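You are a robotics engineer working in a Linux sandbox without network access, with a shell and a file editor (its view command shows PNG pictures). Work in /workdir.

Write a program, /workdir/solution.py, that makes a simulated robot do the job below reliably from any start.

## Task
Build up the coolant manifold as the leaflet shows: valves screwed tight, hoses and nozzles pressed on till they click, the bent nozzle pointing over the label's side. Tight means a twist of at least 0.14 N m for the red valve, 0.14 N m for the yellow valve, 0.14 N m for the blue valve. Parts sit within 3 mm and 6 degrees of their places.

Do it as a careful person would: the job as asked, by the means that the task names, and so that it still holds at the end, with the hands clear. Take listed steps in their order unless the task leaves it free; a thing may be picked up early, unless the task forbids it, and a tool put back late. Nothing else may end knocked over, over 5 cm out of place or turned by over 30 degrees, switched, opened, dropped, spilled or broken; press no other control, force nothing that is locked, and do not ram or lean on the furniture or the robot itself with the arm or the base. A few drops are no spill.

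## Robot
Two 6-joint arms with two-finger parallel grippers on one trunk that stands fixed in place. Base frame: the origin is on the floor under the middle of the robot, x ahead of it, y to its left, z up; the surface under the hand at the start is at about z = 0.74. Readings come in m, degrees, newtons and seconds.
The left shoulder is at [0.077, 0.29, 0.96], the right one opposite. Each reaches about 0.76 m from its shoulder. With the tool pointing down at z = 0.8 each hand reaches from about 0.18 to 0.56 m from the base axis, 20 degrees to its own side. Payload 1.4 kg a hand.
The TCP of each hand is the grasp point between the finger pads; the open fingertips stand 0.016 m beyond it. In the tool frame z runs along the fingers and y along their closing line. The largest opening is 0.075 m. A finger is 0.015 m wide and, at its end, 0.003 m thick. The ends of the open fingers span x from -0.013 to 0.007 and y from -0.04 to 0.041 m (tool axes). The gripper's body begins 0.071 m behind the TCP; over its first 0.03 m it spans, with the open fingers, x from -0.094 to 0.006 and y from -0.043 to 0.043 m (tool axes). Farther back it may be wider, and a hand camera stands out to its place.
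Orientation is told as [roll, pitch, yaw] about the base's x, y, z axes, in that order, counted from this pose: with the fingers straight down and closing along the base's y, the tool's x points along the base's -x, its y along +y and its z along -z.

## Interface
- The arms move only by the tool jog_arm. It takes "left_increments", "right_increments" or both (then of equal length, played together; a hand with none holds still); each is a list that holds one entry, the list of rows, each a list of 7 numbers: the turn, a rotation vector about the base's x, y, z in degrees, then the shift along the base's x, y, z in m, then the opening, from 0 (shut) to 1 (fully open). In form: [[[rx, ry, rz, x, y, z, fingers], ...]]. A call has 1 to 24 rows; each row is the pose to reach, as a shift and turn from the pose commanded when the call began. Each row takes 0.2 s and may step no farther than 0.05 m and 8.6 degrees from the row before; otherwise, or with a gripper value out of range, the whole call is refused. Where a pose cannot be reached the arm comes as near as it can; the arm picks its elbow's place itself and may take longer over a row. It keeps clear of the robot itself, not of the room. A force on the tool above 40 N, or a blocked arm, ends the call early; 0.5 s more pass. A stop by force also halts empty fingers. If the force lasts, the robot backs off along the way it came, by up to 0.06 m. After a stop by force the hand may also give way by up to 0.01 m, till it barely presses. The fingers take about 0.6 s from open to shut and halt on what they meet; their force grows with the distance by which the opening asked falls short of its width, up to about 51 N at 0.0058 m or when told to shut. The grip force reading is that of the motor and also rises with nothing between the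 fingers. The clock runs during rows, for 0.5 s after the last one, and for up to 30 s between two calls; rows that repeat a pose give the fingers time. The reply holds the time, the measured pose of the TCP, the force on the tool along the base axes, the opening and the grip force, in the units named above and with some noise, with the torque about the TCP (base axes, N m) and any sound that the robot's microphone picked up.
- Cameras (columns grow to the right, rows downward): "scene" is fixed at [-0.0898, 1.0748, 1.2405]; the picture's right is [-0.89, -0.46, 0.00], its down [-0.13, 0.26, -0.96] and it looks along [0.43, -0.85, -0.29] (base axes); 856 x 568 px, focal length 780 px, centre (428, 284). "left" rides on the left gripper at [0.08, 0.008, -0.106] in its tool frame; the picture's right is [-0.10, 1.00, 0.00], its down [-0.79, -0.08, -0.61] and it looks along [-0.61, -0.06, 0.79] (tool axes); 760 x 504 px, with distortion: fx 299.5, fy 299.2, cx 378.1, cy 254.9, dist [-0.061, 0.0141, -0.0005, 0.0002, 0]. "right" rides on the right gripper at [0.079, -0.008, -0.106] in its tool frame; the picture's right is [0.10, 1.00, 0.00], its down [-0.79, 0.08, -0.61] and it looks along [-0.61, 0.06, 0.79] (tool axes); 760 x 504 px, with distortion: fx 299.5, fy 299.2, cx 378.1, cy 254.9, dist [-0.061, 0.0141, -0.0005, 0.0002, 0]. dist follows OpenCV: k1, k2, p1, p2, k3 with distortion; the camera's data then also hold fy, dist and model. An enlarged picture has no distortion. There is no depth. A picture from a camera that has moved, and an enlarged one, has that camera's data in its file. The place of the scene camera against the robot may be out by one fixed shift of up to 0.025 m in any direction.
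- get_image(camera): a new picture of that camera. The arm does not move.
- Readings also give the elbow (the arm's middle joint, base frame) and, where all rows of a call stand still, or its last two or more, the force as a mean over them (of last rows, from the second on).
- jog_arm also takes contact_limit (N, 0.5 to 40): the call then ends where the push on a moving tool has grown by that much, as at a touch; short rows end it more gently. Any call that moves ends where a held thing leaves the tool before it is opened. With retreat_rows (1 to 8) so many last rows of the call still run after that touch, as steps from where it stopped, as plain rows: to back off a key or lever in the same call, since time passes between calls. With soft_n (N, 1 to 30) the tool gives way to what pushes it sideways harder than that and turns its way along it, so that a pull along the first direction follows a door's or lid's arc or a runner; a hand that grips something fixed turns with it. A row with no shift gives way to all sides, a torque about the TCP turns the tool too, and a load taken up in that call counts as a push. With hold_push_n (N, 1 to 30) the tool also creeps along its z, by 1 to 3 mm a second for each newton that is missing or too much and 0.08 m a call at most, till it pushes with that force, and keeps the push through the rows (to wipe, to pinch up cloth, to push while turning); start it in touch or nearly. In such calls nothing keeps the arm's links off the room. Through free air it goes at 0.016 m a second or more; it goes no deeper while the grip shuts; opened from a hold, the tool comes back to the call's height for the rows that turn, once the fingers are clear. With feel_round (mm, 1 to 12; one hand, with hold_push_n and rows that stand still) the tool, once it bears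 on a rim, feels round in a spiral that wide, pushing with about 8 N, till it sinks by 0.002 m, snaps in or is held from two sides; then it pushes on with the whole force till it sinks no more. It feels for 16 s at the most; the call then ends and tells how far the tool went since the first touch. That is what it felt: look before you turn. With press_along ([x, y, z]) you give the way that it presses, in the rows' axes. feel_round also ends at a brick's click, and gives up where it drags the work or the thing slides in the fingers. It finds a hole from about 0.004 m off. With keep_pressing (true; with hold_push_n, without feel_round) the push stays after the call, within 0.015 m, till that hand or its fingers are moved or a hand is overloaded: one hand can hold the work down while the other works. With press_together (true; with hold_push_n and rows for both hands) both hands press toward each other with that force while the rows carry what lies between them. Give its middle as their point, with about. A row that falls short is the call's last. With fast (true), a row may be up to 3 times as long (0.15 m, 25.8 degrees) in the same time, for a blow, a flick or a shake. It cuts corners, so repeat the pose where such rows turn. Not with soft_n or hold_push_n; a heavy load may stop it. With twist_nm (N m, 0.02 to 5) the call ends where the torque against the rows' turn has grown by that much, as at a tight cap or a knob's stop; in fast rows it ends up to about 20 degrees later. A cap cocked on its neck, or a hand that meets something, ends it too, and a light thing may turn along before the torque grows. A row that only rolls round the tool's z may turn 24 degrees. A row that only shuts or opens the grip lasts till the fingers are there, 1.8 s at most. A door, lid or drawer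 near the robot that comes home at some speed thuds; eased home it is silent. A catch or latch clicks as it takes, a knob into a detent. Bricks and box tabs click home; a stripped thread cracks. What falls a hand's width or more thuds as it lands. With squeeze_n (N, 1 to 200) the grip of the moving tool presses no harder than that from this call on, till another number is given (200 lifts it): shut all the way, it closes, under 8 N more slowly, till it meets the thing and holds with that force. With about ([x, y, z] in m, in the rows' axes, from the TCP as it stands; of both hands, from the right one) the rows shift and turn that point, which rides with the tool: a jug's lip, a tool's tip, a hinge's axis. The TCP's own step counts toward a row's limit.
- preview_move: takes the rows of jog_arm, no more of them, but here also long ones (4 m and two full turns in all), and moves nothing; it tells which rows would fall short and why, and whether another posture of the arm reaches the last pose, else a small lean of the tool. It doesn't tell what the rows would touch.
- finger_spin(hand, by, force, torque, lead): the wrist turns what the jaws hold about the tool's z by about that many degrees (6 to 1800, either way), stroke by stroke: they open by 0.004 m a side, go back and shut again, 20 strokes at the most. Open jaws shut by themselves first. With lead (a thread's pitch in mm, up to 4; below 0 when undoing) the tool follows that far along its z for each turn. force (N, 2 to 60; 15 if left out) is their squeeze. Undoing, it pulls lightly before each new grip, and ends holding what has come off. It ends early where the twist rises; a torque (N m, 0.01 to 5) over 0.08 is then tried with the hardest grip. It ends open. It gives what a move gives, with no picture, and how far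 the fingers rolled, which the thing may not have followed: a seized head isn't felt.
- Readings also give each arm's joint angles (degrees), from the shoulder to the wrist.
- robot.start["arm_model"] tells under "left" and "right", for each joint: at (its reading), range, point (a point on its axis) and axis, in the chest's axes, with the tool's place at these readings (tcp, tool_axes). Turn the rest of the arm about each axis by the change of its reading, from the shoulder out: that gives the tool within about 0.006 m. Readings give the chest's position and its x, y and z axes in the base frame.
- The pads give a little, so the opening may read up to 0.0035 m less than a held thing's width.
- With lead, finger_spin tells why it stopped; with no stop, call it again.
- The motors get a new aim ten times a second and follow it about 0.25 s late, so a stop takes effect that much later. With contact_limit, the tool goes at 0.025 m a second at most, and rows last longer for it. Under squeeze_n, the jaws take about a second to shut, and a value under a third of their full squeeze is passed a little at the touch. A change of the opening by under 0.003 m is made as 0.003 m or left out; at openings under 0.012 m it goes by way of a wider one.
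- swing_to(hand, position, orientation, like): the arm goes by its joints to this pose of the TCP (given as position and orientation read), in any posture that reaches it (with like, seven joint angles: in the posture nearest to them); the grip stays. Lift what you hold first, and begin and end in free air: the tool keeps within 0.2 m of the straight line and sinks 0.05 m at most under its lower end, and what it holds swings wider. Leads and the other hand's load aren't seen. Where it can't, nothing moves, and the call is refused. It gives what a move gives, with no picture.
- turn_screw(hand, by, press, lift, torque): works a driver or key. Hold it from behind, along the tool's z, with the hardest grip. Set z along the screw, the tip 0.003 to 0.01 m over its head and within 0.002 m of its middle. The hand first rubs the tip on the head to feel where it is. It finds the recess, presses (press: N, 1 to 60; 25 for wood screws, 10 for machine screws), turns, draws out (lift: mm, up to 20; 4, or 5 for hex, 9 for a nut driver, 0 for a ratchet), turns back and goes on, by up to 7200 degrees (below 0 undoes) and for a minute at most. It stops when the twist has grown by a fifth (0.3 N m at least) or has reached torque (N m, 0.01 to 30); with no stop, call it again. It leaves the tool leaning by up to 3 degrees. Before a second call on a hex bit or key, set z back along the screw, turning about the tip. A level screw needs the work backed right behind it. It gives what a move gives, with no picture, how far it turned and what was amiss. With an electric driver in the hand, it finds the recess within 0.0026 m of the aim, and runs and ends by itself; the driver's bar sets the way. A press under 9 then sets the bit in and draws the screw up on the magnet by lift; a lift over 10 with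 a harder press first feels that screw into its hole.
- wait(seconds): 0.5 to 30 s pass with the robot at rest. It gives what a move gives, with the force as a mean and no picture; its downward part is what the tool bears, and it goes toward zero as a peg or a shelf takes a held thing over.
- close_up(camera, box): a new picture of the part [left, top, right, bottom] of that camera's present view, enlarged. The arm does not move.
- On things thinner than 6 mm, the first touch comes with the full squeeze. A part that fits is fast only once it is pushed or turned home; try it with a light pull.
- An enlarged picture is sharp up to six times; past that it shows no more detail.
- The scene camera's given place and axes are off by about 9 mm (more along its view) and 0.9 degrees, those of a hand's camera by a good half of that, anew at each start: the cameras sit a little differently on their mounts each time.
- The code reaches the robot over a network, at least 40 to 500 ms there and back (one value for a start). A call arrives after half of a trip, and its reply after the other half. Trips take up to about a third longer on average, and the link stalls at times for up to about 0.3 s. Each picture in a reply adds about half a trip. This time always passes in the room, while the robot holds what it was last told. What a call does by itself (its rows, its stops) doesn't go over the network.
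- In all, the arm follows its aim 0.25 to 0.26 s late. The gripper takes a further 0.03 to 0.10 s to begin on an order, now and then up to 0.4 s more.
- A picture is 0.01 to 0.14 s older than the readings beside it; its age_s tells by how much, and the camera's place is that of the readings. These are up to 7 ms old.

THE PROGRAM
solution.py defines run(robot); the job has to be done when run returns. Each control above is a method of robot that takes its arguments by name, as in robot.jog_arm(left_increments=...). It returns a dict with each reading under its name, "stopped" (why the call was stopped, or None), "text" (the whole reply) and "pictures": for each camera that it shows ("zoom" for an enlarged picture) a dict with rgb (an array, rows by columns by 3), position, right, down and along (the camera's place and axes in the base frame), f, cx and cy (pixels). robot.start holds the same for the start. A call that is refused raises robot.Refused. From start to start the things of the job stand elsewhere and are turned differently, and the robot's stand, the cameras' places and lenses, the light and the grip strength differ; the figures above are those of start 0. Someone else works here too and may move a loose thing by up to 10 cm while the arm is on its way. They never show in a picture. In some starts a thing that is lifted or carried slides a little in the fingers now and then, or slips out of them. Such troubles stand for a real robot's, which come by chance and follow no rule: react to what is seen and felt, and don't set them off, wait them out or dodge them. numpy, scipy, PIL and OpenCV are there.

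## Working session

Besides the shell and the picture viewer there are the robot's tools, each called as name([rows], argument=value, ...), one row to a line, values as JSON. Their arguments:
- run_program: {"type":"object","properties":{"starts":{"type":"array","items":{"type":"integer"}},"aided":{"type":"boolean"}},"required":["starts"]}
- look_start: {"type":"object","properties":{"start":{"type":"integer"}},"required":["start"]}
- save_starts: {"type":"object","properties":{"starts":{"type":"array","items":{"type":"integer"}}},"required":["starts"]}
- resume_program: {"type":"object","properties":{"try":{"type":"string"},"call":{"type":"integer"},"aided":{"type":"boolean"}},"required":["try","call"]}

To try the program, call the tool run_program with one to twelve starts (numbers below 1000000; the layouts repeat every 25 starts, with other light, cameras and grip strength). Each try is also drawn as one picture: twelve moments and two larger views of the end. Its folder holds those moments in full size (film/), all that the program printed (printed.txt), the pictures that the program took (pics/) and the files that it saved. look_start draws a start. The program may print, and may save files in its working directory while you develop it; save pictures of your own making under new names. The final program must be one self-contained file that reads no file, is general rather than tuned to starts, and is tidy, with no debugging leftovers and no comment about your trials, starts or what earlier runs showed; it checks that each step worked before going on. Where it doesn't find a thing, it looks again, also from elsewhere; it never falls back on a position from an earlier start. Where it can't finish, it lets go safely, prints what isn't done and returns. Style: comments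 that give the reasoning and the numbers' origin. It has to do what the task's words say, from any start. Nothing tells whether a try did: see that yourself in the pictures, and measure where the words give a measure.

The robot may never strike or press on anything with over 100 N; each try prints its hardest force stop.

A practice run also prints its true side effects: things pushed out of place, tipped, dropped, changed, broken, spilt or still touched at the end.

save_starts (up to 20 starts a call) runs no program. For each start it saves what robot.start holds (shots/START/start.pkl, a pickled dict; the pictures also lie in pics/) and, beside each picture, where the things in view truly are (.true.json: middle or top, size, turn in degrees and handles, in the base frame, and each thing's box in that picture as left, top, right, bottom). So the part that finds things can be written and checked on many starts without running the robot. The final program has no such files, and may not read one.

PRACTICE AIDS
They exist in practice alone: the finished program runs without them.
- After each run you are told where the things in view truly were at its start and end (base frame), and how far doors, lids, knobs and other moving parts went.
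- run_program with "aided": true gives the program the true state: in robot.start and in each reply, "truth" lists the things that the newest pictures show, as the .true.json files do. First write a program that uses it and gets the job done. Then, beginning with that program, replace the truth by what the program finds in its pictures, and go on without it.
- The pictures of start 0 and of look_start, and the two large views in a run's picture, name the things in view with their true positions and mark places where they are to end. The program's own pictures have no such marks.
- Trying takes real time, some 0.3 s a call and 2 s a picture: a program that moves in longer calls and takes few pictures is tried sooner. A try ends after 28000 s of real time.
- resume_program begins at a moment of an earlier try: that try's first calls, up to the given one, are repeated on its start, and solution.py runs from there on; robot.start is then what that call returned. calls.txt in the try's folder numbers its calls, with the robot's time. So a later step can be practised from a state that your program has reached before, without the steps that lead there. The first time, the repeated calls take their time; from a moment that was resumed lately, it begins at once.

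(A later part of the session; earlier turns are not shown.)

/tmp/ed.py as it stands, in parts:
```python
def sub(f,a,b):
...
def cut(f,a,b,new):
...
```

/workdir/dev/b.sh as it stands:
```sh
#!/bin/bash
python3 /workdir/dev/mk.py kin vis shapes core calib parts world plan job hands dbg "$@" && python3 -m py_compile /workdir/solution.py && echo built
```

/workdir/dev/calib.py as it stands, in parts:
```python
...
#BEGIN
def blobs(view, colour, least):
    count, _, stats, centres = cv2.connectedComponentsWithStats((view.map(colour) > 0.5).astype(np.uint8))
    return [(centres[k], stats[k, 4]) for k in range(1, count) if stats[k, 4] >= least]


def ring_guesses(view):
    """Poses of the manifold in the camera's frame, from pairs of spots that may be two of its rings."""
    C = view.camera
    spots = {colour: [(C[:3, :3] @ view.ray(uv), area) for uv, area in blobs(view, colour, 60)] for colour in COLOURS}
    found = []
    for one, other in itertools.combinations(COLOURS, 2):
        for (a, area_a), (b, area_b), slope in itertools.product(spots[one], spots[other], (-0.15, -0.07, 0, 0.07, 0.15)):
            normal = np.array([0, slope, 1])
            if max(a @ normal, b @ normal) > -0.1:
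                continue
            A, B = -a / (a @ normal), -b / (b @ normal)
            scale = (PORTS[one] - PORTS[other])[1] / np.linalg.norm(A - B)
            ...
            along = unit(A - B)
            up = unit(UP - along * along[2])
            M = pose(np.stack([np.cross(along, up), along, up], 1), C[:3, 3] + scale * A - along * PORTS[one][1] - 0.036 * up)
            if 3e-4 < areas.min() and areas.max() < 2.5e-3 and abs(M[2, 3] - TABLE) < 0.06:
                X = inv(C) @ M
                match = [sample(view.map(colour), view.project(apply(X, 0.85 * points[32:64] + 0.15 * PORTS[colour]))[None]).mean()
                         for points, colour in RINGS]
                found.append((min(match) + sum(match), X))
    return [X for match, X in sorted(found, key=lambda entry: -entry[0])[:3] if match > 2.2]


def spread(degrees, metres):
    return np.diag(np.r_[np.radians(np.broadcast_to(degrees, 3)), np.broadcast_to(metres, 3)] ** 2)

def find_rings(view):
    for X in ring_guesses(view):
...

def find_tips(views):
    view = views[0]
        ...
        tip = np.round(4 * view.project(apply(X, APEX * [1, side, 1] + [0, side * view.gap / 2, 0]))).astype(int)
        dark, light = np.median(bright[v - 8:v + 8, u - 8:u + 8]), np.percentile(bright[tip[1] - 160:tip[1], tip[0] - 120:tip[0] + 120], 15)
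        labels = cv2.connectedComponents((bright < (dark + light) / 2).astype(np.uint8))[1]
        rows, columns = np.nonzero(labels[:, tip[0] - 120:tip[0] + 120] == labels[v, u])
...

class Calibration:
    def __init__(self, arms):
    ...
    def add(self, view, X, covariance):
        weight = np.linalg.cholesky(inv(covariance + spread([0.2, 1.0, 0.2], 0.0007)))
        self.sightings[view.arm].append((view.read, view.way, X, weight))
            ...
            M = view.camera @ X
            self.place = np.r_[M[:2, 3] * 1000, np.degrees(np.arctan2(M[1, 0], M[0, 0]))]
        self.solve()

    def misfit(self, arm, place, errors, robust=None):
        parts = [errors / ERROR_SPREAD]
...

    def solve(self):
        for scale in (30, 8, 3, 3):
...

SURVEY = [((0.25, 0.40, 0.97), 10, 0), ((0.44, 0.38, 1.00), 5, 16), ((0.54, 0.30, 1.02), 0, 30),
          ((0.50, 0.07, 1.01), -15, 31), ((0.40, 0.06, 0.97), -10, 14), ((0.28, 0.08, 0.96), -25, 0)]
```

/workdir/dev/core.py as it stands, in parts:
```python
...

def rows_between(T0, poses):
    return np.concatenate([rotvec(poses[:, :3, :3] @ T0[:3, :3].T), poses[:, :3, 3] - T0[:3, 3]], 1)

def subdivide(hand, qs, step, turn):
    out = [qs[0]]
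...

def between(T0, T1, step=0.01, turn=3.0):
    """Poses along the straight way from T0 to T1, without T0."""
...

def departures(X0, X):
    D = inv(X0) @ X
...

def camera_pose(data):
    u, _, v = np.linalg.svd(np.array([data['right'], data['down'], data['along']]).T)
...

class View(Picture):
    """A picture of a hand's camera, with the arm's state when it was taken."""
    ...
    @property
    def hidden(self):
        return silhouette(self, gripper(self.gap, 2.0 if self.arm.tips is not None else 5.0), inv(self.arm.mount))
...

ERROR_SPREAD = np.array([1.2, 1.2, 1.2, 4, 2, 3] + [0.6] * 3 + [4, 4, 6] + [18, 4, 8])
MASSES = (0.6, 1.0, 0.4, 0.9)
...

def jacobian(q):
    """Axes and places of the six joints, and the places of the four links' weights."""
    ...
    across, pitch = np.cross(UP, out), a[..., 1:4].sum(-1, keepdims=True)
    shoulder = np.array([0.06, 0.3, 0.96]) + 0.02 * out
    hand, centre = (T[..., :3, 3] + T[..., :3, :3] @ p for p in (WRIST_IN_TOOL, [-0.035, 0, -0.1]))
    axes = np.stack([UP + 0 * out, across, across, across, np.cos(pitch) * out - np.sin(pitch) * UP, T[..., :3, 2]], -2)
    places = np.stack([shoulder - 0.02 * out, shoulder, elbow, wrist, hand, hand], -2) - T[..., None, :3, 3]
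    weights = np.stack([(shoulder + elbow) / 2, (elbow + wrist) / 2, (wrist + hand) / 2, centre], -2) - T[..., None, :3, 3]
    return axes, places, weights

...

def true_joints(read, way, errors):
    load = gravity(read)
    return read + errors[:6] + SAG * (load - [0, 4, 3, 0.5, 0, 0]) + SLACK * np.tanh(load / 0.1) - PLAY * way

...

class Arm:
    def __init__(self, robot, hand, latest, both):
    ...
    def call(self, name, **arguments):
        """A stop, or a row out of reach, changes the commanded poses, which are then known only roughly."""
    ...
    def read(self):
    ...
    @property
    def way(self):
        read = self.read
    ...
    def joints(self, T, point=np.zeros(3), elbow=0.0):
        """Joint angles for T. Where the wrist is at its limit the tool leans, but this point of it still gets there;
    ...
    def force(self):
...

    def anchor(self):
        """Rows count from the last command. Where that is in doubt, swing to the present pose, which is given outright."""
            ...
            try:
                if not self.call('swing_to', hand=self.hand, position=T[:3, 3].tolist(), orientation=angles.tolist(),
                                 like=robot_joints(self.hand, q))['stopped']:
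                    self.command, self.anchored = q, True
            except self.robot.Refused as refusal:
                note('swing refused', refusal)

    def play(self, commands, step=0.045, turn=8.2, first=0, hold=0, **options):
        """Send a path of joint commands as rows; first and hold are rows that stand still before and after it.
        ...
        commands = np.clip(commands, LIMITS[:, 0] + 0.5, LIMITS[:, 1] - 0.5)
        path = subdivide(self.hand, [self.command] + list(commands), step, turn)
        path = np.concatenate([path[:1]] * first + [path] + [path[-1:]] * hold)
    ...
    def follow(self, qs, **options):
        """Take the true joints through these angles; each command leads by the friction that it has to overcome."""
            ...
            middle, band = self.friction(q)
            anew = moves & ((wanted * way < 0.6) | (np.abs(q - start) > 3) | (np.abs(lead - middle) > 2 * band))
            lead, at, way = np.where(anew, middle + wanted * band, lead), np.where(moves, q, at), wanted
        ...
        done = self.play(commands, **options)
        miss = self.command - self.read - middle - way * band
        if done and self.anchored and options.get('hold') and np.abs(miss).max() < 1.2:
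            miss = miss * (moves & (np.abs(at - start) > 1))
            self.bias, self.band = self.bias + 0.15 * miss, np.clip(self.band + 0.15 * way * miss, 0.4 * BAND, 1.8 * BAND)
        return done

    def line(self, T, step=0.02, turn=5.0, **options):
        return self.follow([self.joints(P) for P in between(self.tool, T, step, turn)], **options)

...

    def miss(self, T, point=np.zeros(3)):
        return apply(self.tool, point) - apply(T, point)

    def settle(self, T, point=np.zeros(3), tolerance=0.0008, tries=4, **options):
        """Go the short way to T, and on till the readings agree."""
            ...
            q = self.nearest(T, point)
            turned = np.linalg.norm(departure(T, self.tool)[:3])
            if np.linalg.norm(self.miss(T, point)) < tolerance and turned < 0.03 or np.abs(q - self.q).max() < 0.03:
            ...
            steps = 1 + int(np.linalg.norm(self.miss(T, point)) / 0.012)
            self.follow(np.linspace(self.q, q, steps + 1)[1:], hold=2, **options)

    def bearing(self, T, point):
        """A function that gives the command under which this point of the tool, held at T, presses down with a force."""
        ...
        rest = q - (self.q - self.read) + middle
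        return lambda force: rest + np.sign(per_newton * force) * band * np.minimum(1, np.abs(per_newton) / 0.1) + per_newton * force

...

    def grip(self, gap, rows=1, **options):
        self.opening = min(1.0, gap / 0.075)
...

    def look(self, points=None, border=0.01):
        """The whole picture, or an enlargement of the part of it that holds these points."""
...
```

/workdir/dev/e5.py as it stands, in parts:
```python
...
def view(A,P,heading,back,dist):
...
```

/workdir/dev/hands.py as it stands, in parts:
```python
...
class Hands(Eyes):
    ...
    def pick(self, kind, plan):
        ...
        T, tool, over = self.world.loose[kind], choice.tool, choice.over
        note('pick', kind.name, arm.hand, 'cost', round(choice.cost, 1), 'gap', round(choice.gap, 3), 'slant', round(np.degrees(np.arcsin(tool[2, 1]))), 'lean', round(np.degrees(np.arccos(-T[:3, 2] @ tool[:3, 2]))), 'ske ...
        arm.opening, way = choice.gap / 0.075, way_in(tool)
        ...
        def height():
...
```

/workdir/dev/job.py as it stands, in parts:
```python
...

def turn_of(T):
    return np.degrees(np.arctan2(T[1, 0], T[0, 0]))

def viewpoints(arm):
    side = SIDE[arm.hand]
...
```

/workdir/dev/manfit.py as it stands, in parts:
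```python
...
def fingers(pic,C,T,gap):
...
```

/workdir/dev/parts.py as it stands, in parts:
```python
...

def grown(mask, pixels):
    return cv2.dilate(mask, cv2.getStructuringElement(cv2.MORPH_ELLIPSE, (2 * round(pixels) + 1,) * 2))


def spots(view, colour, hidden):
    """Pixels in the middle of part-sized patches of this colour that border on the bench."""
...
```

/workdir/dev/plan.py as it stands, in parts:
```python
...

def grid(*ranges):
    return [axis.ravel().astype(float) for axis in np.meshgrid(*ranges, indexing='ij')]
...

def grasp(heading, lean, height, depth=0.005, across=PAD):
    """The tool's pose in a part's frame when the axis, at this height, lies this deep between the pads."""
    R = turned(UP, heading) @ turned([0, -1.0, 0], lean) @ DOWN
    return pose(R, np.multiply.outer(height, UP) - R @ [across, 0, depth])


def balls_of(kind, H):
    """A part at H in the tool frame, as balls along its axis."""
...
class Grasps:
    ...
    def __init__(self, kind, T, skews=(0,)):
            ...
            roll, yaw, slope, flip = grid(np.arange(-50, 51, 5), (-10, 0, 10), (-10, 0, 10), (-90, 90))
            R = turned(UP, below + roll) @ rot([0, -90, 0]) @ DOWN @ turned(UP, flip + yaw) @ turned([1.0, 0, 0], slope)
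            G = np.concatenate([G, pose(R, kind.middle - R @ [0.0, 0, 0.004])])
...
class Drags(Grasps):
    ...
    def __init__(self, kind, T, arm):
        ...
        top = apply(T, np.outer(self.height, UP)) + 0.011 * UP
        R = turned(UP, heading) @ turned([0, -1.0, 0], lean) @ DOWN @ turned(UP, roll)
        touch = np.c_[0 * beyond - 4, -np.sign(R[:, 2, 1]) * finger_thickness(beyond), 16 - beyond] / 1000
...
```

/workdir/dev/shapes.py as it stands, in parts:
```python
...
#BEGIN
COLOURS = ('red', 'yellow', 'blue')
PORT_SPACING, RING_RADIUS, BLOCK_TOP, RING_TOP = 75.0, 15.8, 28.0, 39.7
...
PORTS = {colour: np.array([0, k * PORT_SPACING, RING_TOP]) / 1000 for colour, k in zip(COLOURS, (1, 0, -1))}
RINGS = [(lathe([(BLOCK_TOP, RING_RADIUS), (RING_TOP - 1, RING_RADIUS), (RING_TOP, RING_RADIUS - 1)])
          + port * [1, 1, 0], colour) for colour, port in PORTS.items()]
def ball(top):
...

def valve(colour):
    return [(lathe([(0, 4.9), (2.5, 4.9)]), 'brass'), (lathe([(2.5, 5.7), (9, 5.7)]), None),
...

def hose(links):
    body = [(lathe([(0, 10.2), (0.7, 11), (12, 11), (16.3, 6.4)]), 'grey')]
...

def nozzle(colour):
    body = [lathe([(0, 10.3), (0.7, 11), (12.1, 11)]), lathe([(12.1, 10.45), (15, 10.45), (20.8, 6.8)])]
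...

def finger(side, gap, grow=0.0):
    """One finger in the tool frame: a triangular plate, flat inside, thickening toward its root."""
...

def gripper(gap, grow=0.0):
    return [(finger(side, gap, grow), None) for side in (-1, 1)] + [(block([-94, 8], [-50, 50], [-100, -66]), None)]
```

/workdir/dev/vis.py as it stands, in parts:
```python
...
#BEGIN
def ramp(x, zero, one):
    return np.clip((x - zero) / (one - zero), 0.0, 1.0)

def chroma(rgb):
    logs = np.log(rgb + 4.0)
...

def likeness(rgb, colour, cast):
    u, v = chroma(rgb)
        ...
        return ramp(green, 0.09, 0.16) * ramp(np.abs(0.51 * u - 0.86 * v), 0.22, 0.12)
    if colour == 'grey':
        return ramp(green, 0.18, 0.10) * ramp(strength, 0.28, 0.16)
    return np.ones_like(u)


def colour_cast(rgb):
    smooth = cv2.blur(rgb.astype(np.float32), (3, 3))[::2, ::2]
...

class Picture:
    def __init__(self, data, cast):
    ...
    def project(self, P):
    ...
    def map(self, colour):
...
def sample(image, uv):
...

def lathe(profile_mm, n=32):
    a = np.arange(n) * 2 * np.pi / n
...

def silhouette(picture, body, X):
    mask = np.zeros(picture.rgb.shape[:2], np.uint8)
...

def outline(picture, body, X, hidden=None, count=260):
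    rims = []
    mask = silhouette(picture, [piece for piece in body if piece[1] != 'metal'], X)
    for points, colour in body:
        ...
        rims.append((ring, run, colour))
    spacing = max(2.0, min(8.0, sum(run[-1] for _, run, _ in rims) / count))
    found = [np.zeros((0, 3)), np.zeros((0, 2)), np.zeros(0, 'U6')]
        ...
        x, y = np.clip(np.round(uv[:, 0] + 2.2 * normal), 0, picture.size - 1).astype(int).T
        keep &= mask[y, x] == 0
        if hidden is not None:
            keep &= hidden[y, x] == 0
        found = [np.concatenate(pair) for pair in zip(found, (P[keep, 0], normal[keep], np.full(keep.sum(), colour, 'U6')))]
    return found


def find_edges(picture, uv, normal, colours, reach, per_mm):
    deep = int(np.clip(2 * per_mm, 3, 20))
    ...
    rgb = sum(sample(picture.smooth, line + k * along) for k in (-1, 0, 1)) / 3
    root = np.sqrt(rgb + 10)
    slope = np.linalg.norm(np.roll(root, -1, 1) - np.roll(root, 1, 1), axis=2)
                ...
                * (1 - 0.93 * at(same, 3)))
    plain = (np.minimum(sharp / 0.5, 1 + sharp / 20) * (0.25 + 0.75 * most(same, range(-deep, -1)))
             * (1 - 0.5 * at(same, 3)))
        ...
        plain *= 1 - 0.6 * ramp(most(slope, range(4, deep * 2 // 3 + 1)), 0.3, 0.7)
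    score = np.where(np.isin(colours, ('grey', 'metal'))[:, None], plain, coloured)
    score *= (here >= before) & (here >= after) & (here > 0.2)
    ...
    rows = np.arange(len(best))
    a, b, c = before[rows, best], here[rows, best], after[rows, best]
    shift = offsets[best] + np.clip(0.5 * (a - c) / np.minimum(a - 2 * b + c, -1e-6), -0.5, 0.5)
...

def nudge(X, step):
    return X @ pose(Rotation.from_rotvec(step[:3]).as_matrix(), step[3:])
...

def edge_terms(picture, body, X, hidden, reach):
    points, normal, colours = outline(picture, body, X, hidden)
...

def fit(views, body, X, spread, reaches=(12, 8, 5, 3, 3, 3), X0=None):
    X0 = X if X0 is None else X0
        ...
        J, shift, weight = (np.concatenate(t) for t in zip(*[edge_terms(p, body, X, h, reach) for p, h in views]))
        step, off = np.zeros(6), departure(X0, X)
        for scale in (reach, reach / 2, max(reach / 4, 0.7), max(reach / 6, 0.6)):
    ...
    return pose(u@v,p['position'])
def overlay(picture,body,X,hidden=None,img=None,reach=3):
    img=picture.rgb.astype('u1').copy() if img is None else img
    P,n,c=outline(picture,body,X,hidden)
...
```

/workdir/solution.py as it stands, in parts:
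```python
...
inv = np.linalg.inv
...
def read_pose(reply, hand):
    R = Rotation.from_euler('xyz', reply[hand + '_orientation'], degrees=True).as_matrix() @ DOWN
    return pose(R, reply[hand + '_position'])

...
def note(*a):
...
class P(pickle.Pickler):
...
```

```bash
cd /workdir/dev; for f in kin vis shapes core calib parts world plan job hands; do cp $f.py old/${f}_064.py; done; cp ../solution.py old/solution_064.py
cat >> /tmp/ed.py <<'E'
import re, textwrap
W=124
def _find(lines,start):
    hits=[i for i,l in enumerate(lines) if l.lstrip().startswith(start)]
    assert len(hits)==1,(start,len(hits)); return hits[0]
def doc(f,start,text):
    """Set the docstring of the def or class whose line begins so."""
    p='/workdir/dev/'+f; L=open(p).read().split('\n'); i=_find(L,start)
    ind=' '*(len(L[i])-len(L[i].lstrip())+4)
    while not L[i].rstrip().endswith(':'): i+=1
    j=i+1
    if L[j].lstrip().startswith('"""'):
        while not (L[j].rstrip().endswith('"""') and (j>i+1 or L[j].count('"""')==2)): j+=1
        j+=1
    new=textwrap.wrap('"""'+' '.join(text.split())+'"""',W,initial_indent=ind,subsequent_indent=ind,break_on_hyphens=False)
    if start.startswith('class') and L[j].strip(): new.append('')
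    open(p,'w').write('\n'.join(L[:i+1]+new+L[j:]))
def com(f,start,text):
    p='/workdir/dev/'+f; L=open(p).read().split('\n'); i=_find(L,start)
    ind=' '*(len(L[i])-len(L[i].lstrip()))
    new=textwrap.wrap(' '.join(text.split()),W,initial_indent=ind+'# ',subsequent_indent=ind+'# ',break_on_hyphens=False)
    open(p,'w').write('\n'.join(L[:i]+new+L[i:]))
def head(f,title):
    sub(f,'#BEGIN\n','#BEGIN\n\n'+('# ---- '+title+' ').ljust(W,'-')+'\n\n')
E
cat > kin.py <<'E'
"""Builds up the coolant manifold: three valves are screwed in, then three hoses and three nozzles are pressed on.

The arms are soft, and their readings are off by more than the parts' play. So the work rests on three things:
 - A model of each arm: friction, sag and fixed errors. The errors are measured first, on the manifold's coloured rings.
 - The parts' outlines, fitted to enlarged pictures of the hand cameras. Things that have to meet are measured in one
   picture, so that what is left of the arm's errors cancels between them.
 - A loop that takes one step at a time, chosen from what is then seen, felt and heard. So a part that was moved, that
   slid or that slipped is sought and taken anew.

Units are metres, degrees and newtons; shapes are given in millimetres. Poses are 4 x 4 matrices, and most functions take
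stacks of them. T is a pose in the base frame, M that of the manifold, X a pose in a camera's frame, G the tool's pose
in a part's frame, H a held part's pose in the tool frame, and q the six joint angles of an arm.
"""
import copy
import itertools

import cv2
import numpy as np
from numpy.linalg import inv, norm
from scipy.spatial.transform import Rotation

# ---- Geometry ----------------------------------------------------------------------------------------------------------

UP = np.array([0.0, 0.0, 1.0])
# From the task: the bench's height, the side of each arm, and the tool's axes with the fingers straight down.
TABLE = 0.74
SIDE = {'left': 1.0, 'right': -1.0}
DOWN = np.diag([-1.0, 1.0, -1.0])


def unit(v):
    v = np.asarray(v, float)
    return v / norm(v, axis=-1, keepdims=True)


def ramp(x, zero, one):
    """A soft threshold, which rises from 0 to 1 as x goes from zero to one."""
    return np.clip((x - zero) / (one - zero), 0.0, 1.0)


def grid(*ranges):
    """All combinations of these values, as one flat array for each range."""
    return [axis.ravel().astype(float) for axis in np.meshgrid(*ranges, indexing='ij')]


def rot(degrees):
    return Rotation.from_rotvec(degrees, degrees=True).as_matrix()


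def rotvec(R):
    return Rotation.from_matrix(R).as_rotvec(degrees=True)


def turned(axis, degrees):
    return rot(np.multiply.outer(degrees, axis))


def pose(R=None, p=None):
    R = np.eye(3) if R is None else np.asarray(R)
    p = np.zeros(3) if p is None else np.asarray(p)
    T = np.zeros(np.broadcast_shapes(R.shape[:-2], p.shape[:-1]) + (4, 4))
    T[..., :3, :3], T[..., :3, 3], T[..., 3, 3] = R, p, 1.0
    return T


def about_z(degrees):
    return pose(turned(UP, degrees))


def turn_of(T):
    return np.degrees(np.arctan2(T[1, 0], T[0, 0]))


def apply(T, P):
    return np.asarray(P) @ np.swapaxes(T[..., :3, :3], -1, -2) + (T[..., None, :3, 3] if T.ndim > 2 else T[:3, 3])


def shifted(T, shift):
    T = T.copy()
    T[..., :3, 3] += shift
    return T


def departure(X0, X):
    """The step from X0 to X in X0's own axes: a rotation vector in radians, then a shift."""
    D = inv(X0) @ X
    return np.concatenate([Rotation.from_matrix(D[..., :3, :3]).as_rotvec(), D[..., :3, 3]], -1)


def nudge(X, step):
    """The pose that departs from X by this step."""
    return X @ pose(Rotation.from_rotvec(step[:3]).as_matrix(), step[3:])


def spread(degrees, metres):
    """The covariance of a departure that is known to within so many degrees and metres."""
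    return np.diag(np.r_[np.radians(np.broadcast_to(degrees, 3)), np.broadcast_to(metres, 3)] ** 2)


def near(T0, T1, metres=0.02, degrees=14):
    turn = rotvec(T0[..., :3, :3] @ T1[:3, :3].T)
    return (norm((T0 - T1)[..., :3, 3], axis=-1) < metres) & (norm(turn, axis=-1) < degrees)


def between(T0, T1, step):
    """Poses along the straight way from T0 to T1, without T0, at most step and 5 degrees apart."""
    spin, shift = rotvec(T1[:3, :3] @ T0[:3, :3].T), T1[:3, 3] - T0[:3, 3]
    n = int(np.ceil(max(1, norm(shift) / step, norm(spin) / 5)))
    k = np.arange(1, n + 1)[:, None] / n
    return pose(rot(spin * k) @ T0[:3, :3], T0[:3, 3] + shift * k)


def aiming(heading, lean):
    """The tool's axes when the fingers lean this far from straight down, toward this heading."""
    return turned(UP, heading) @ turned([0, -1.0, 0], lean) @ DOWN


# ---- The arms' kinematics ----------------------------------------------------------------------------------------------

# Worked out from the joints' points and axes in robot.start['arm_model']. The joints are: a swing about the vertical,
# three pitches (shoulder, elbow, wrist), the hand's tilt and its roll. The elbow is straight at FORE_BEND degrees.
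SHOULDER = {hand: np.array([0.06, 0.3 * side, 0.96]) for hand, side in SIDE.items()}
SHOULDER_OUT, UPPER, FORE, FORE_BEND, WRIST = 0.02, 0.264, 0.2522, 13.76, 0.074
WRIST_IN_TOOL = np.array([-0.044, 0.0, -0.1663])
# The model's ranges, but the wrist's pitch keeps 7 degrees short of folding in, and the elbow 8 degrees short of
# straight, where the robot's own solver may flip it over.
LIMITS = np.array([[-148, 148], [-88, 118], [22, 175], [-88, 81], [-88, 88], [-118, 118]], float)


def fk(hand, q):
    """The tool's pose, and the places of the elbow and the wrist."""
    q = np.asarray(q, float)
    a = np.radians(q)
    out = np.stack([np.cos(a[..., 0]), np.sin(a[..., 0]), np.zeros(q.shape[:-1])], -1)

    def ray(angle):
        return np.sin(angle)[..., None] * out + np.cos(angle)[..., None] * UP

    pitch = a[..., 1] + a[..., 2] + a[..., 3]
    elbow = SHOULDER[hand] + SHOULDER_OUT * out + UPPER * ray(a[..., 1])
    wrist = elbow + FORE * ray(a[..., 1] + a[..., 2] - np.radians(FORE_BEND))
    R = np.stack([ray(pitch + np.pi / 2), np.cross(UP, out), ray(pitch)], -1)
    R = R @ Rotation.from_euler('XZ', a[..., 4:6].reshape(-1, 2)).as_matrix().reshape(R.shape)
    return pose(R, wrist + WRIST * ray(pitch) - R @ WRIST_IN_TOOL), elbow, wrist


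def ik(hand, T, elbow=FORE_BEND):
    """Joint angles for T, with the elbow bent at least so far, and the margin to the nearest limit in degrees.
    Toward full stretch, 2 mm of spare reach count as a degree."""
    R = T[..., :3, :3]
    w = T[..., :3, 3] + R @ WRIST_IN_TOOL - SHOULDER[hand]
    q1 = np.arctan2(w[..., 1], w[..., 0])
    out = np.stack([np.cos(q1), np.sin(q1), 0 * q1], -1)
    z = R[..., :, 2]
    q5 = np.arcsin(np.clip(-(z * np.cross(UP, out)).sum(-1), -1, 1))
    pitch = np.arctan2((z * out).sum(-1), z[..., 2]) % (2 * np.pi)
    tilt_axis = np.cos(pitch)[..., None] * out - np.sin(pitch)[..., None] * UP
    q6 = np.arctan2(-(R[..., :, 1] * tilt_axis).sum(-1), (R[..., :, 0] * tilt_axis).sum(-1))
    r = np.hypot(w[..., 0], w[..., 1]) - SHOULDER_OUT - WRIST * np.sin(pitch)
    h = w[..., 2] - WRIST * np.cos(pitch)
    span = np.hypot(r, h)
    bend = np.arccos(np.clip((span ** 2 - UPPER ** 2 - FORE ** 2) / (2 * UPPER * FORE), -1, 1))
    bend = np.maximum(bend, np.radians(elbow - FORE_BEND))
    q2 = np.arctan2(r, h) - np.arctan2(FORE * np.sin(bend), UPPER + FORE * np.cos(bend))
    q3 = bend + np.radians(FORE_BEND)
    q = np.degrees(np.stack([q1, q2, q3, pitch - q2 - q3, q5, q6], -1))
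    room = np.minimum(q - LIMITS[:, 0], LIMITS[:, 1] - q)
    room[..., 2] = np.minimum(LIMITS[2, 1] - q[..., 2], (UPPER + FORE - span) * 500)
    return q, room.min(-1)


def read_pose(reply, hand):
    R = Rotation.from_euler('xyz', reply[hand + '_orientation'], degrees=True).as_matrix() @ DOWN
    return pose(R, reply[hand + '_position'])


def robot_joints(hand, q):
    """The same angles as the robot counts them: seven, of which the third is fixed, and mirrored for the left arm."""
    sign = -SIDE[hand]
    return [float(angle) for angle in (sign * q[0], q[1], 0, q[2], q[3], 90 + sign * q[4], sign * q[5])]
E
cat > /tmp/e.py <<'E'
exec(open('/tmp/ed.py').read())
MODS='vis shapes core calib parts world plan job hands'.split()
for m in MODS:
    s=open(m+'.py').read().replace('np.linalg.norm(','norm(').replace('departures(','departure(')
    s=re.sub(r'fit\(\[\((view), ([\w.]+)\)\], ',r'fit(\1, \2, ',s)
    open(m+'.py','w').write(s)
# moved to kin
cut('vis.py','def ramp(','def chroma',''); cut('vis.py','def nudge(','def edge_terms','')
cut('core.py','def between(','def camera_pose',''); cut('calib.py','def spread(','def find_rings','')
cut('plan.py','def grid(','def grasp(',''); cut('job.py','def turn_of(','def viewpoints','')
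sub('plan.py',"    R = turned(UP, heading) @ turned([0, -1.0, 0], lean) @ DOWN\n","    R = aiming(heading, lean)\n")
sub('plan.py',"R = turned(UP, heading) @ turned([0, -1.0, 0], lean) @ DOWN @ turned(UP, roll)","R = aiming(heading, lean) @ turned(UP, roll)")
sub('plan.py',"R = turned(UP, below + roll) @ rot([0, -90, 0]) @ DOWN @","R = aiming(below + roll, 90) @")
sub('core.py',"""    def line(self, T, step=0.02, turn=5.0, **options):
        return self.follow([self.joints(P) for P in between(self.tool, T, step, turn)], **options)""","""    def line(self, T, step=0.02, **options):
        return self.follow([self.joints(P) for P in between(self.tool, T, step)], **options)""")
# ---- vis
f='vis.py'; head(f,'Pictures, and fitting outlines to them')
sub(f,"# ---- Pictures, and fitting outlines to them "+'-'*(W-len("# ---- Pictures, and fitting outlines to them "))+"\n\n","# ---- Pictures, and fitting outlines to them "+'-'*(W-len("# ---- Pictures, and fitting outlines to them "))+"\n\n\n")
doc(f,'def chroma',"Red and blue against green, in logarithms: shade leaves these alone, and a camera's colour cast only shifts them.")
doc(f,'def likeness',"""How much pixels look like a colour, from 0 to 1. Each range of hue and strength spans what that material shows from shadow to highlight, and fades out toward its neighbours.""")
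sub(f,"""    if colour == 'grey':
        return ramp(green, 0.18, 0.10) * ramp(strength, 0.28, 0.16)
    return np.ones_like(u)
""","""    return ramp(green, 0.18, 0.10) * ramp(strength, 0.28, 0.16)  # grey
""")
doc(f,'def colour_cast',"A camera's cast, told by the green bench, which fills most of a hand's view and has a chroma of (-0.2, -0.12).")
doc(f,'class Picture',"A picture with its lens (OpenCV's model), and maps of its colours that are made when first needed.")
doc(f,'def ray',"The inverse of project, at a depth of 1.")
doc(f,'def lathe',"""Points round z for a profile of (height, radius). A body is a list of such convex pieces, each with its colour, or None where it only hides things. The radius is grown so that the polygon is as wide as the circle, on average.""")
sub(f,"def silhouette(","def grown(mask, pixels):\n    return cv2.dilate(mask, cv2.getStructuringElement(cv2.MORPH_ELLIPSE, (2 * round(pixels) + 1,) * 2))\n\n\ndef silhouette(")
cut('parts.py','def grown(','def spots','')
sub(f,"def outline(picture, body, X, hidden=None, count=260):","def outline(picture, body, X, hidden):")
sub(f,"/ count))","/ 260))")
sub(f,"silhouette(picture, [piece for piece in body if piece[1] != 'metal'], X)","silhouette(picture, body, X)")
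sub(f,"""        keep &= mask[y, x] == 0
        if hidden is not None:
            keep &= hidden[y, x] == 0
""","""        keep &= (mask[y, x] == 0) & (hidden[y, x] == 0)
""")
sub(f,"""        found = [np.concatenate(pair) for pair in zip(found, (P[keep, 0], normal[keep], np.full(keep.sum(), colour, 'U6')))]
""","""        new = P[keep, 0], normal[keep], np.full(keep.sum(), colour, 'U6')
        found = [np.concatenate(pair) for pair in zip(found, new)]
""")
doc(f,'def outline',"""Some 260 points on the body's visible outline, in its own frame, with their outward normals in the picture and their colours. A piece's rim counts only where just outside it there is neither the body nor a hidden pixel.""")
doc(f,'def find_edges',"""For each outline point: how far along its normal the best edge lies, within reach pixels, and how sure that is. A good edge has the part's colour within 2 mm inside it, and not just outside it.""")
com(f,"root = np.sqrt","Grain grows with the root of the brightness, so slopes of that root count alike in light and shade.")
com(f,"plain = (np.minimum","Shadows and steel are grey, too. So a grey part's edge has to be sharp, with no other edge close outside it.")
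sub(f,"np.isin(colours, ('grey', 'metal'))[:, None]","(colours == 'grey')[:, None]")
com(f,"a, b, c = before","A parabola through the slope's peak places the edge between pixels.")
doc(f,'def edge_terms',"For each outline point: how it moves with the six freedoms of the pose, how far it should, and its weight.")
cut(f,"def fit(","        step, off",'''def fit(picture, hidden, body, X, covariance, reaches, X0=None):
    """Move the body from X till its outline lies on the picture's edges, seeking these within each of the reaches in
    turn. X0 (or X) is believed within this covariance, and stray edges count ever less (Geman-McClure weights).
    Gives the pose, its covariance, and the share of the outline that lies within 1.3 pixels of a sure edge."""
    X0 = X if X0 is None else X0
    prior = inv(covariance)
    for reach in reaches:
        J, shift, weight = edge_terms(picture, body, X, hidden, reach)
''')
sub(f,"def overlay(picture,body,X,hidden=None,img=None,reach=3):","def overlay(picture,body,X,hidden=None,img=None,reach=3):\n    hidden=np.zeros(picture.rgb.shape[:2],'u1') if hidden is None else hidden")
cut(f,"#END","def overlay","#END\n")
# ---- shapes
f='shapes.py'; head(f,'Shapes')
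com(f,"COLOURS =","""All sizes here (mm) are measured in enlarged pictures of the things. The manifold's frame has its origin on the bench under the middle port, and y along the row of ports toward the red one. Its label is on the side of -x. A part's frame has its origin at the end that goes on first, and z along its axis.""")
doc(f,'def ball',"The ball of 14 mm on which the next part's socket sits, with its flat top at this height.")
doc(f,'def valve',"From below: thread, brass nut, coloured body with a collar, and ball.")
doc(f,'def hose',"A socket, so many links of 16 mm, and a ball.")
doc(f,'def nozzle',"A socket with a cone (red), a blade along y (yellow) or a spout along -x (blue). So at a turn of 0 in the manifold's frame, both of the last point as the leaflet shows.")
sub(f,"def finger(side, gap, grow=0.0):","def finger(side, gap, grow):")
sub(f,"def gripper(gap, grow=0.0):","def gripper(gap, grow):")
doc(f,'def gripper',"What the hand hides from its own camera, grown by so many mm; the spans are those that the task gives.")
# ---- core
f='core.py'; head(f,'Driving a soft arm')
cut(f,"BAND = ","def rows_between",'''# A joint is a spring behind dry friction: it moves only once its command leads it by BAND degrees, and by DRAG more for
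# each N m of weight that it carries; the middle of that band shifts by BIAS for each N m. These come from the
# differences between commands and readings. STIFFNESS (N m a degree) is the reckoned torque over that difference.
BAND = np.array([0.37, 0.42, 0.45, 1.15, 1.15, 0.9])
DRAG = np.array([0, 0.15, 0.125, 0, 0, 0])
BIAS = np.array([0, -0.025, -0.035, 0, -0.15, 0])
STIFFNESS = np.radians([80, 80, 80, 10, 10, 10])
# A link lies off its motor's reading: by SAG degrees for each N m over a middling load, by SLACK to the side on which
# the weight pulls, and by PLAY behind the way that it last went. These, and the links' masses (kg), are fitted to what
# the hand cameras show of fixed things from many postures.
SAG, MIDDLING_LOAD = np.array([0, 0.06, 0.04, 0.2, 0.16, 0]), np.array([0, 4, 3, 0.5, 0, 0])
SLACK = np.array([0, 0, 0, 0.09, 0.13, 0])
PLAY = 0.09
MASSES = (0.6, 1.0, 0.4, 0.9)
# Every choice of joints that move while the others stay still.
SUBSETS = np.array(list(itertools.product((0, 1), repeat=6)), float)


''')
cut(f,"ERROR_SPREAD =","def jacobian","")
sub(f,"(load - [0, 4, 3, 0.5, 0, 0])","(load - MIDDLING_LOAD)")
sub(f,"shoulder = np.array([0.06, 0.3, 0.96]) + 0.02 * out","shoulder = SHOULDER['left'] + SHOULDER_OUT * out")
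sub(f,"""    axes = np.stack([UP + 0 * out, across, across, across, np.cos(pitch) * out - np.sin(pitch) * UP, T[..., :3, 2]], -2)
    places = np.stack([shoulder - 0.02 * out, shoulder, elbow, wrist, hand, hand], -2) - T[..., None, :3, 3]
    weights = np.stack([(shoulder + elbow) / 2, (elbow + wrist) / 2, (wrist + hand) / 2, centre], -2) - T[..., None, :3, 3]
    return axes, places, weights""","""    axes = np.stack([UP + 0 * out, across, across, across, np.cos(pitch) * out - np.sin(pitch) * UP, T[..., :3, 2]], -2)
    places = np.stack([shoulder - SHOULDER_OUT * out, shoulder, elbow, wrist, hand, hand], -2)
    weights = np.stack([(shoulder + elbow) / 2, (elbow + wrist) / 2, (wrist + hand) / 2, centre], -2)
    return axes, places - T[..., None, :3, 3], weights - T[..., None, :3, 3]""")
doc(f,'def jacobian',"Axes and places of the six joints, and the places of the four links' weights; places are told from the TCP.")
sub(f,"def subdivide(hand, qs, step, turn):","def subdivide(hand, qs, step, turn):")
doc(f,'def subdivide',"Fill in joint angles between these, till the tool moves and turns by less than so much from one to the next.")
doc(f,'def rows_between',"The turns and shifts from T0 to these poses, as jog_arm takes them.")
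doc(f,'def camera_pose',"A camera's axes come rounded, so they are made square again.")
doc(f,'class View',"""A picture of a hand's camera, with the arm's state when it was taken. The camera's place is worked out anew at each use, so that it gains from all that is learnt about the arm later.""")
doc(f,'def hidden',"The pixels of the hand itself, with a wider border till the fingertips have been found in the picture.")
doc(f,'def true_joints',"""The links' angles for these readings. An arm's 15 fixed errors are: six offsets of the readings (degrees), a turn (degrees) and a shift (mm) of the camera on its mount, and a shift of the whole arm (mm).""")
doc(f,'class Arm',"""One arm. It knows its joints three ways: as commanded, as read, and as they truly are (q, and the tool's pose). load is the kind of part that it holds, and hold that part's pose in the tool frame.""")
doc(f,'def way(',"For each joint, where the command lies in the band: 1 or -1 if it was last driven up or down.")
doc(f,'def line',"Take the tool straight to T.")
doc(f,'def miss',"How far this point of the tool is from where T has it.")
doc(f,'def grip',"Open or shut to this gap, with the arm at rest.")
doc(f,'def play',"""Send a path of joint commands as rows, just within jog_arm's 0.05 m, 8.6 degrees and 24 rows; first and hold are rows that stand still before and after it. Returns whether all rows ran as told.""")
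sub(f,"def play(self, commands, step=0.045, turn=8.2, first=0, hold=0, **options):","def play(self, commands, step=0.045, first=0, hold=0, **options):")
sub(f,"list(commands), step, turn)","list(commands), step, 8.2)")
doc(f,'def anchor',"""Rows count from the last command. Where that is in doubt, swing to the present pose, which is given outright. If that is refused, the readings have to do till the next move.""")
sub(f,"""            try:
                if not self.call('swing_to', hand=self.hand, position=T[:3, 3].tolist(), orientation=angles.tolist(),
                                 like=robot_joints(self.hand, q))['stopped']:
                    self.command, self.anchored = q, True
            except self.robot.Refused as refusal:
                note('swing refused', refusal)
""","""            try:
                reply = self.call('swing_to', hand=self.hand, position=T[:3, 3].tolist(), orientation=angles.tolist(),
                                  like=robot_joints(self.hand, q))
            except self.robot.Refused:
                note('swing refused')
                return
            if not reply['stopped']:
                self.command, self.anchored = q, True
""")
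sub(f,"""            anew = moves & ((wanted * way < 0.6)""","""            # A joint that goes on a short way keeps the lead that it has, which is surer than the model's.
            anew = moves & ((wanted * way < 0.6)""")
com(f,"miss = self.command - self.read - middle","The lead with which the joints have come to rest mends the model of their friction, by 15 % each time.")
sub(f,"""            self.bias, self.band = self.bias + 0.15 * miss, np.clip(self.band + 0.15 * way * miss, 0.4 * BAND, 1.8 * BAND)
""","""            self.bias = self.bias + 0.15 * miss
            self.band = np.clip(self.band + 0.15 * way * miss, 0.4 * BAND, 1.8 * BAND)
""")
sub(f,"""            turned = norm(departure(T, self.tool)[:3])
            if norm(self.miss(T, point)) < tolerance and turned < 0.03 or""","""            askew = np.degrees(norm(departure(T, self.tool)[:3]))
            if norm(self.miss(T, point)) < tolerance and askew < 1.7 or""")
sub(f,"def settle(self, T, point=np.zeros(3), tolerance=0.0008, tries=4, **options):","def settle(self, T, tolerance, tries, point=np.zeros(3)):")
sub(f,"steps + 1)[1:], hold=2, **options)","steps + 1)[1:], hold=2)")
sub(f,"""        return lambda force: rest + np.sign(per_newton * force) * band * np.minimum(1, np.abs(per_newton) / 0.1) + per_newton * force""","""        friction = np.sign(per_newton) * band * np.minimum(1, np.abs(per_newton) / 0.1)
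        return lambda force: rest + np.sign(force) * friction + force * per_newton""")
doc(f,'def bearing',"""A function that gives the command under which this point of the tool, held at T, presses down with a force. Each joint is wound up by its own share, so the push is straight down, and the tool keeps its lean.""")
sub(f,"""        off = departure(self.fk(q + exact) @ pose(p=point), self.fk(q + moves) @ pose(p=point)) * np.repeat([give, 1], 3)
        cost = (off ** 2).sum(1)""","""        off = departure(self.fk(q + exact) @ pose(p=point), self.fk(q + moves) @ pose(p=point))
        cost = off ** 2 @ np.repeat([give ** 2, 1], 3)""")
doc(f,'def look(',"The whole picture, or an enlargement (sharp up to six times) of the part of it that holds these points.")
# ---- calib
f='calib.py'; head(f,"Measuring the manifold's place and the arms' errors")
sub(f,"def blobs(view, colour, least):",'''# How large the 15 errors may be (see true_joints): the task's 2 to 6 degrees at the hand, most of it in the light wrist,
# its 0.5 degrees and 5 mm for the camera, and a stand that is placed a little differently each time.
ERROR_SPREAD = np.array([1.2, 1.2, 1.2, 4, 2, 3] + [0.6] * 3 + [4, 4, 6] + [18, 4, 8])
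# The corner of a fingertip that its camera sees topmost, with the fingers shut (tool frame).
APEX = np.array([0.0047, 0.0025, 0.016])


def blobs(view, colour, least):''')
cut(f,"SURVEY = ",None,"")
doc(f,'def ring_guesses',"""Poses of the manifold in the camera's frame, from pairs of spots that may be two of its rings. Their known spacing gives the distance; the camera may still be tilted by some degrees, so several slopes are tried.""")
sub(f,"""            M = pose(np.stack([np.cross(along, up), along, up], 1), C[:3, 3] + scale * A - along * PORTS[one][1] - 0.036 * up)
""","""            origin = C[:3, 3] + scale * A - along * PORTS[one][1] - 0.036 * up
            M = pose(np.stack([np.cross(along, up), along, up], 1), origin)
            # A ring shows about 800 square mm. All three have to show their colour just inside their upper rim.
""")
sub(f,"""                match = [sample(view.map(colour), view.project(apply(X, 0.85 * points[32:64] + 0.15 * PORTS[colour]))[None]).mean()
                         for points, colour in RINGS]
""","""                rims = {colour: apply(X, 0.85 * points[32:64] + 0.15 * PORTS[colour]) for points, colour in RINGS}
                match = [sample(view.map(colour), view.project(rim)[None]).mean() for colour, rim in rims.items()]
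""")
doc(f,'def find_rings',"The manifold's pose in the camera's frame and its covariance, if three quarters of the rings' outline fit.")
doc(f,'def find_tips',"""The pixels of the two open fingertips, or None; they tie the camera to the fingers. The black fingers stay put while the scene changes, so they alone are dark in the second brightest of several pictures.""")
sub(f,"""        dark, light = np.median(bright[v - 8:v + 8, u - 8:u + 8]), np.percentile(bright[tip[1] - 160:tip[1], tip[0] - 120:tip[0] + 120], 15)
""","""        dark = np.median(bright[v - 8:v + 8, u - 8:u + 8])
        light = np.percentile(bright[tip[1] - 160:tip[1], tip[0] - 120:tip[0] + 120], 15)
""")
doc(f,'class Calibration',"""The manifold's place (x and y in mm, and its turn) and both arms' errors, as they best explain all sightings of the rings and of the fingertips.""")
com(f,"weight = np.linalg.cholesky","To the fit's own scatter comes what the arm's model leaves open; three rings in a row tell little of a roll about it.")
sub(f,"def misfit(self, arm, place, errors, robust=None):","def misfit(self, arm, place, errors):")
doc(f,'def misfit',"All that is left unexplained for this arm, each in units of its own scatter.")
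doc(f,'def solve',"Gauss-Newton steps, with Cauchy weights that narrow, so that a false sighting drops out.")
sub(f,"np.degrees(np.arctan2(M[1, 0], M[0, 0]))]","turn_of(M)]")
E
python3 /tmp/e.py && tail -5 calib.py && grep -n "settle(" hands.py | cut -c1-170
```

```text
            self.place = self.place - step[:3]
            for n, arm in enumerate(self.arms):
                arm.errors = arm.errors - step[3 + 15 * n:18 + 15 * n]


30:        arm.settle(shifted(tool, 0.012 * UP), tolerance=0.004, tries=2)
62:            arm.settle(shifted(tool, height * way), tolerance=tolerance, tries=tries)
107:            arm.settle(shifted(tool, height * UP), tolerance=0.001, tries=1)
134:            arm.settle(goal(height), arm.hold[:3, 3], **options)
208:            arm.settle(shifted(goal(), 0.5 * out), tolerance=0.003, tries=2)
310:            arm.settle(upright @ grasp(start, lean, height, 0.007), tolerance=0.0012, tries=3)
```

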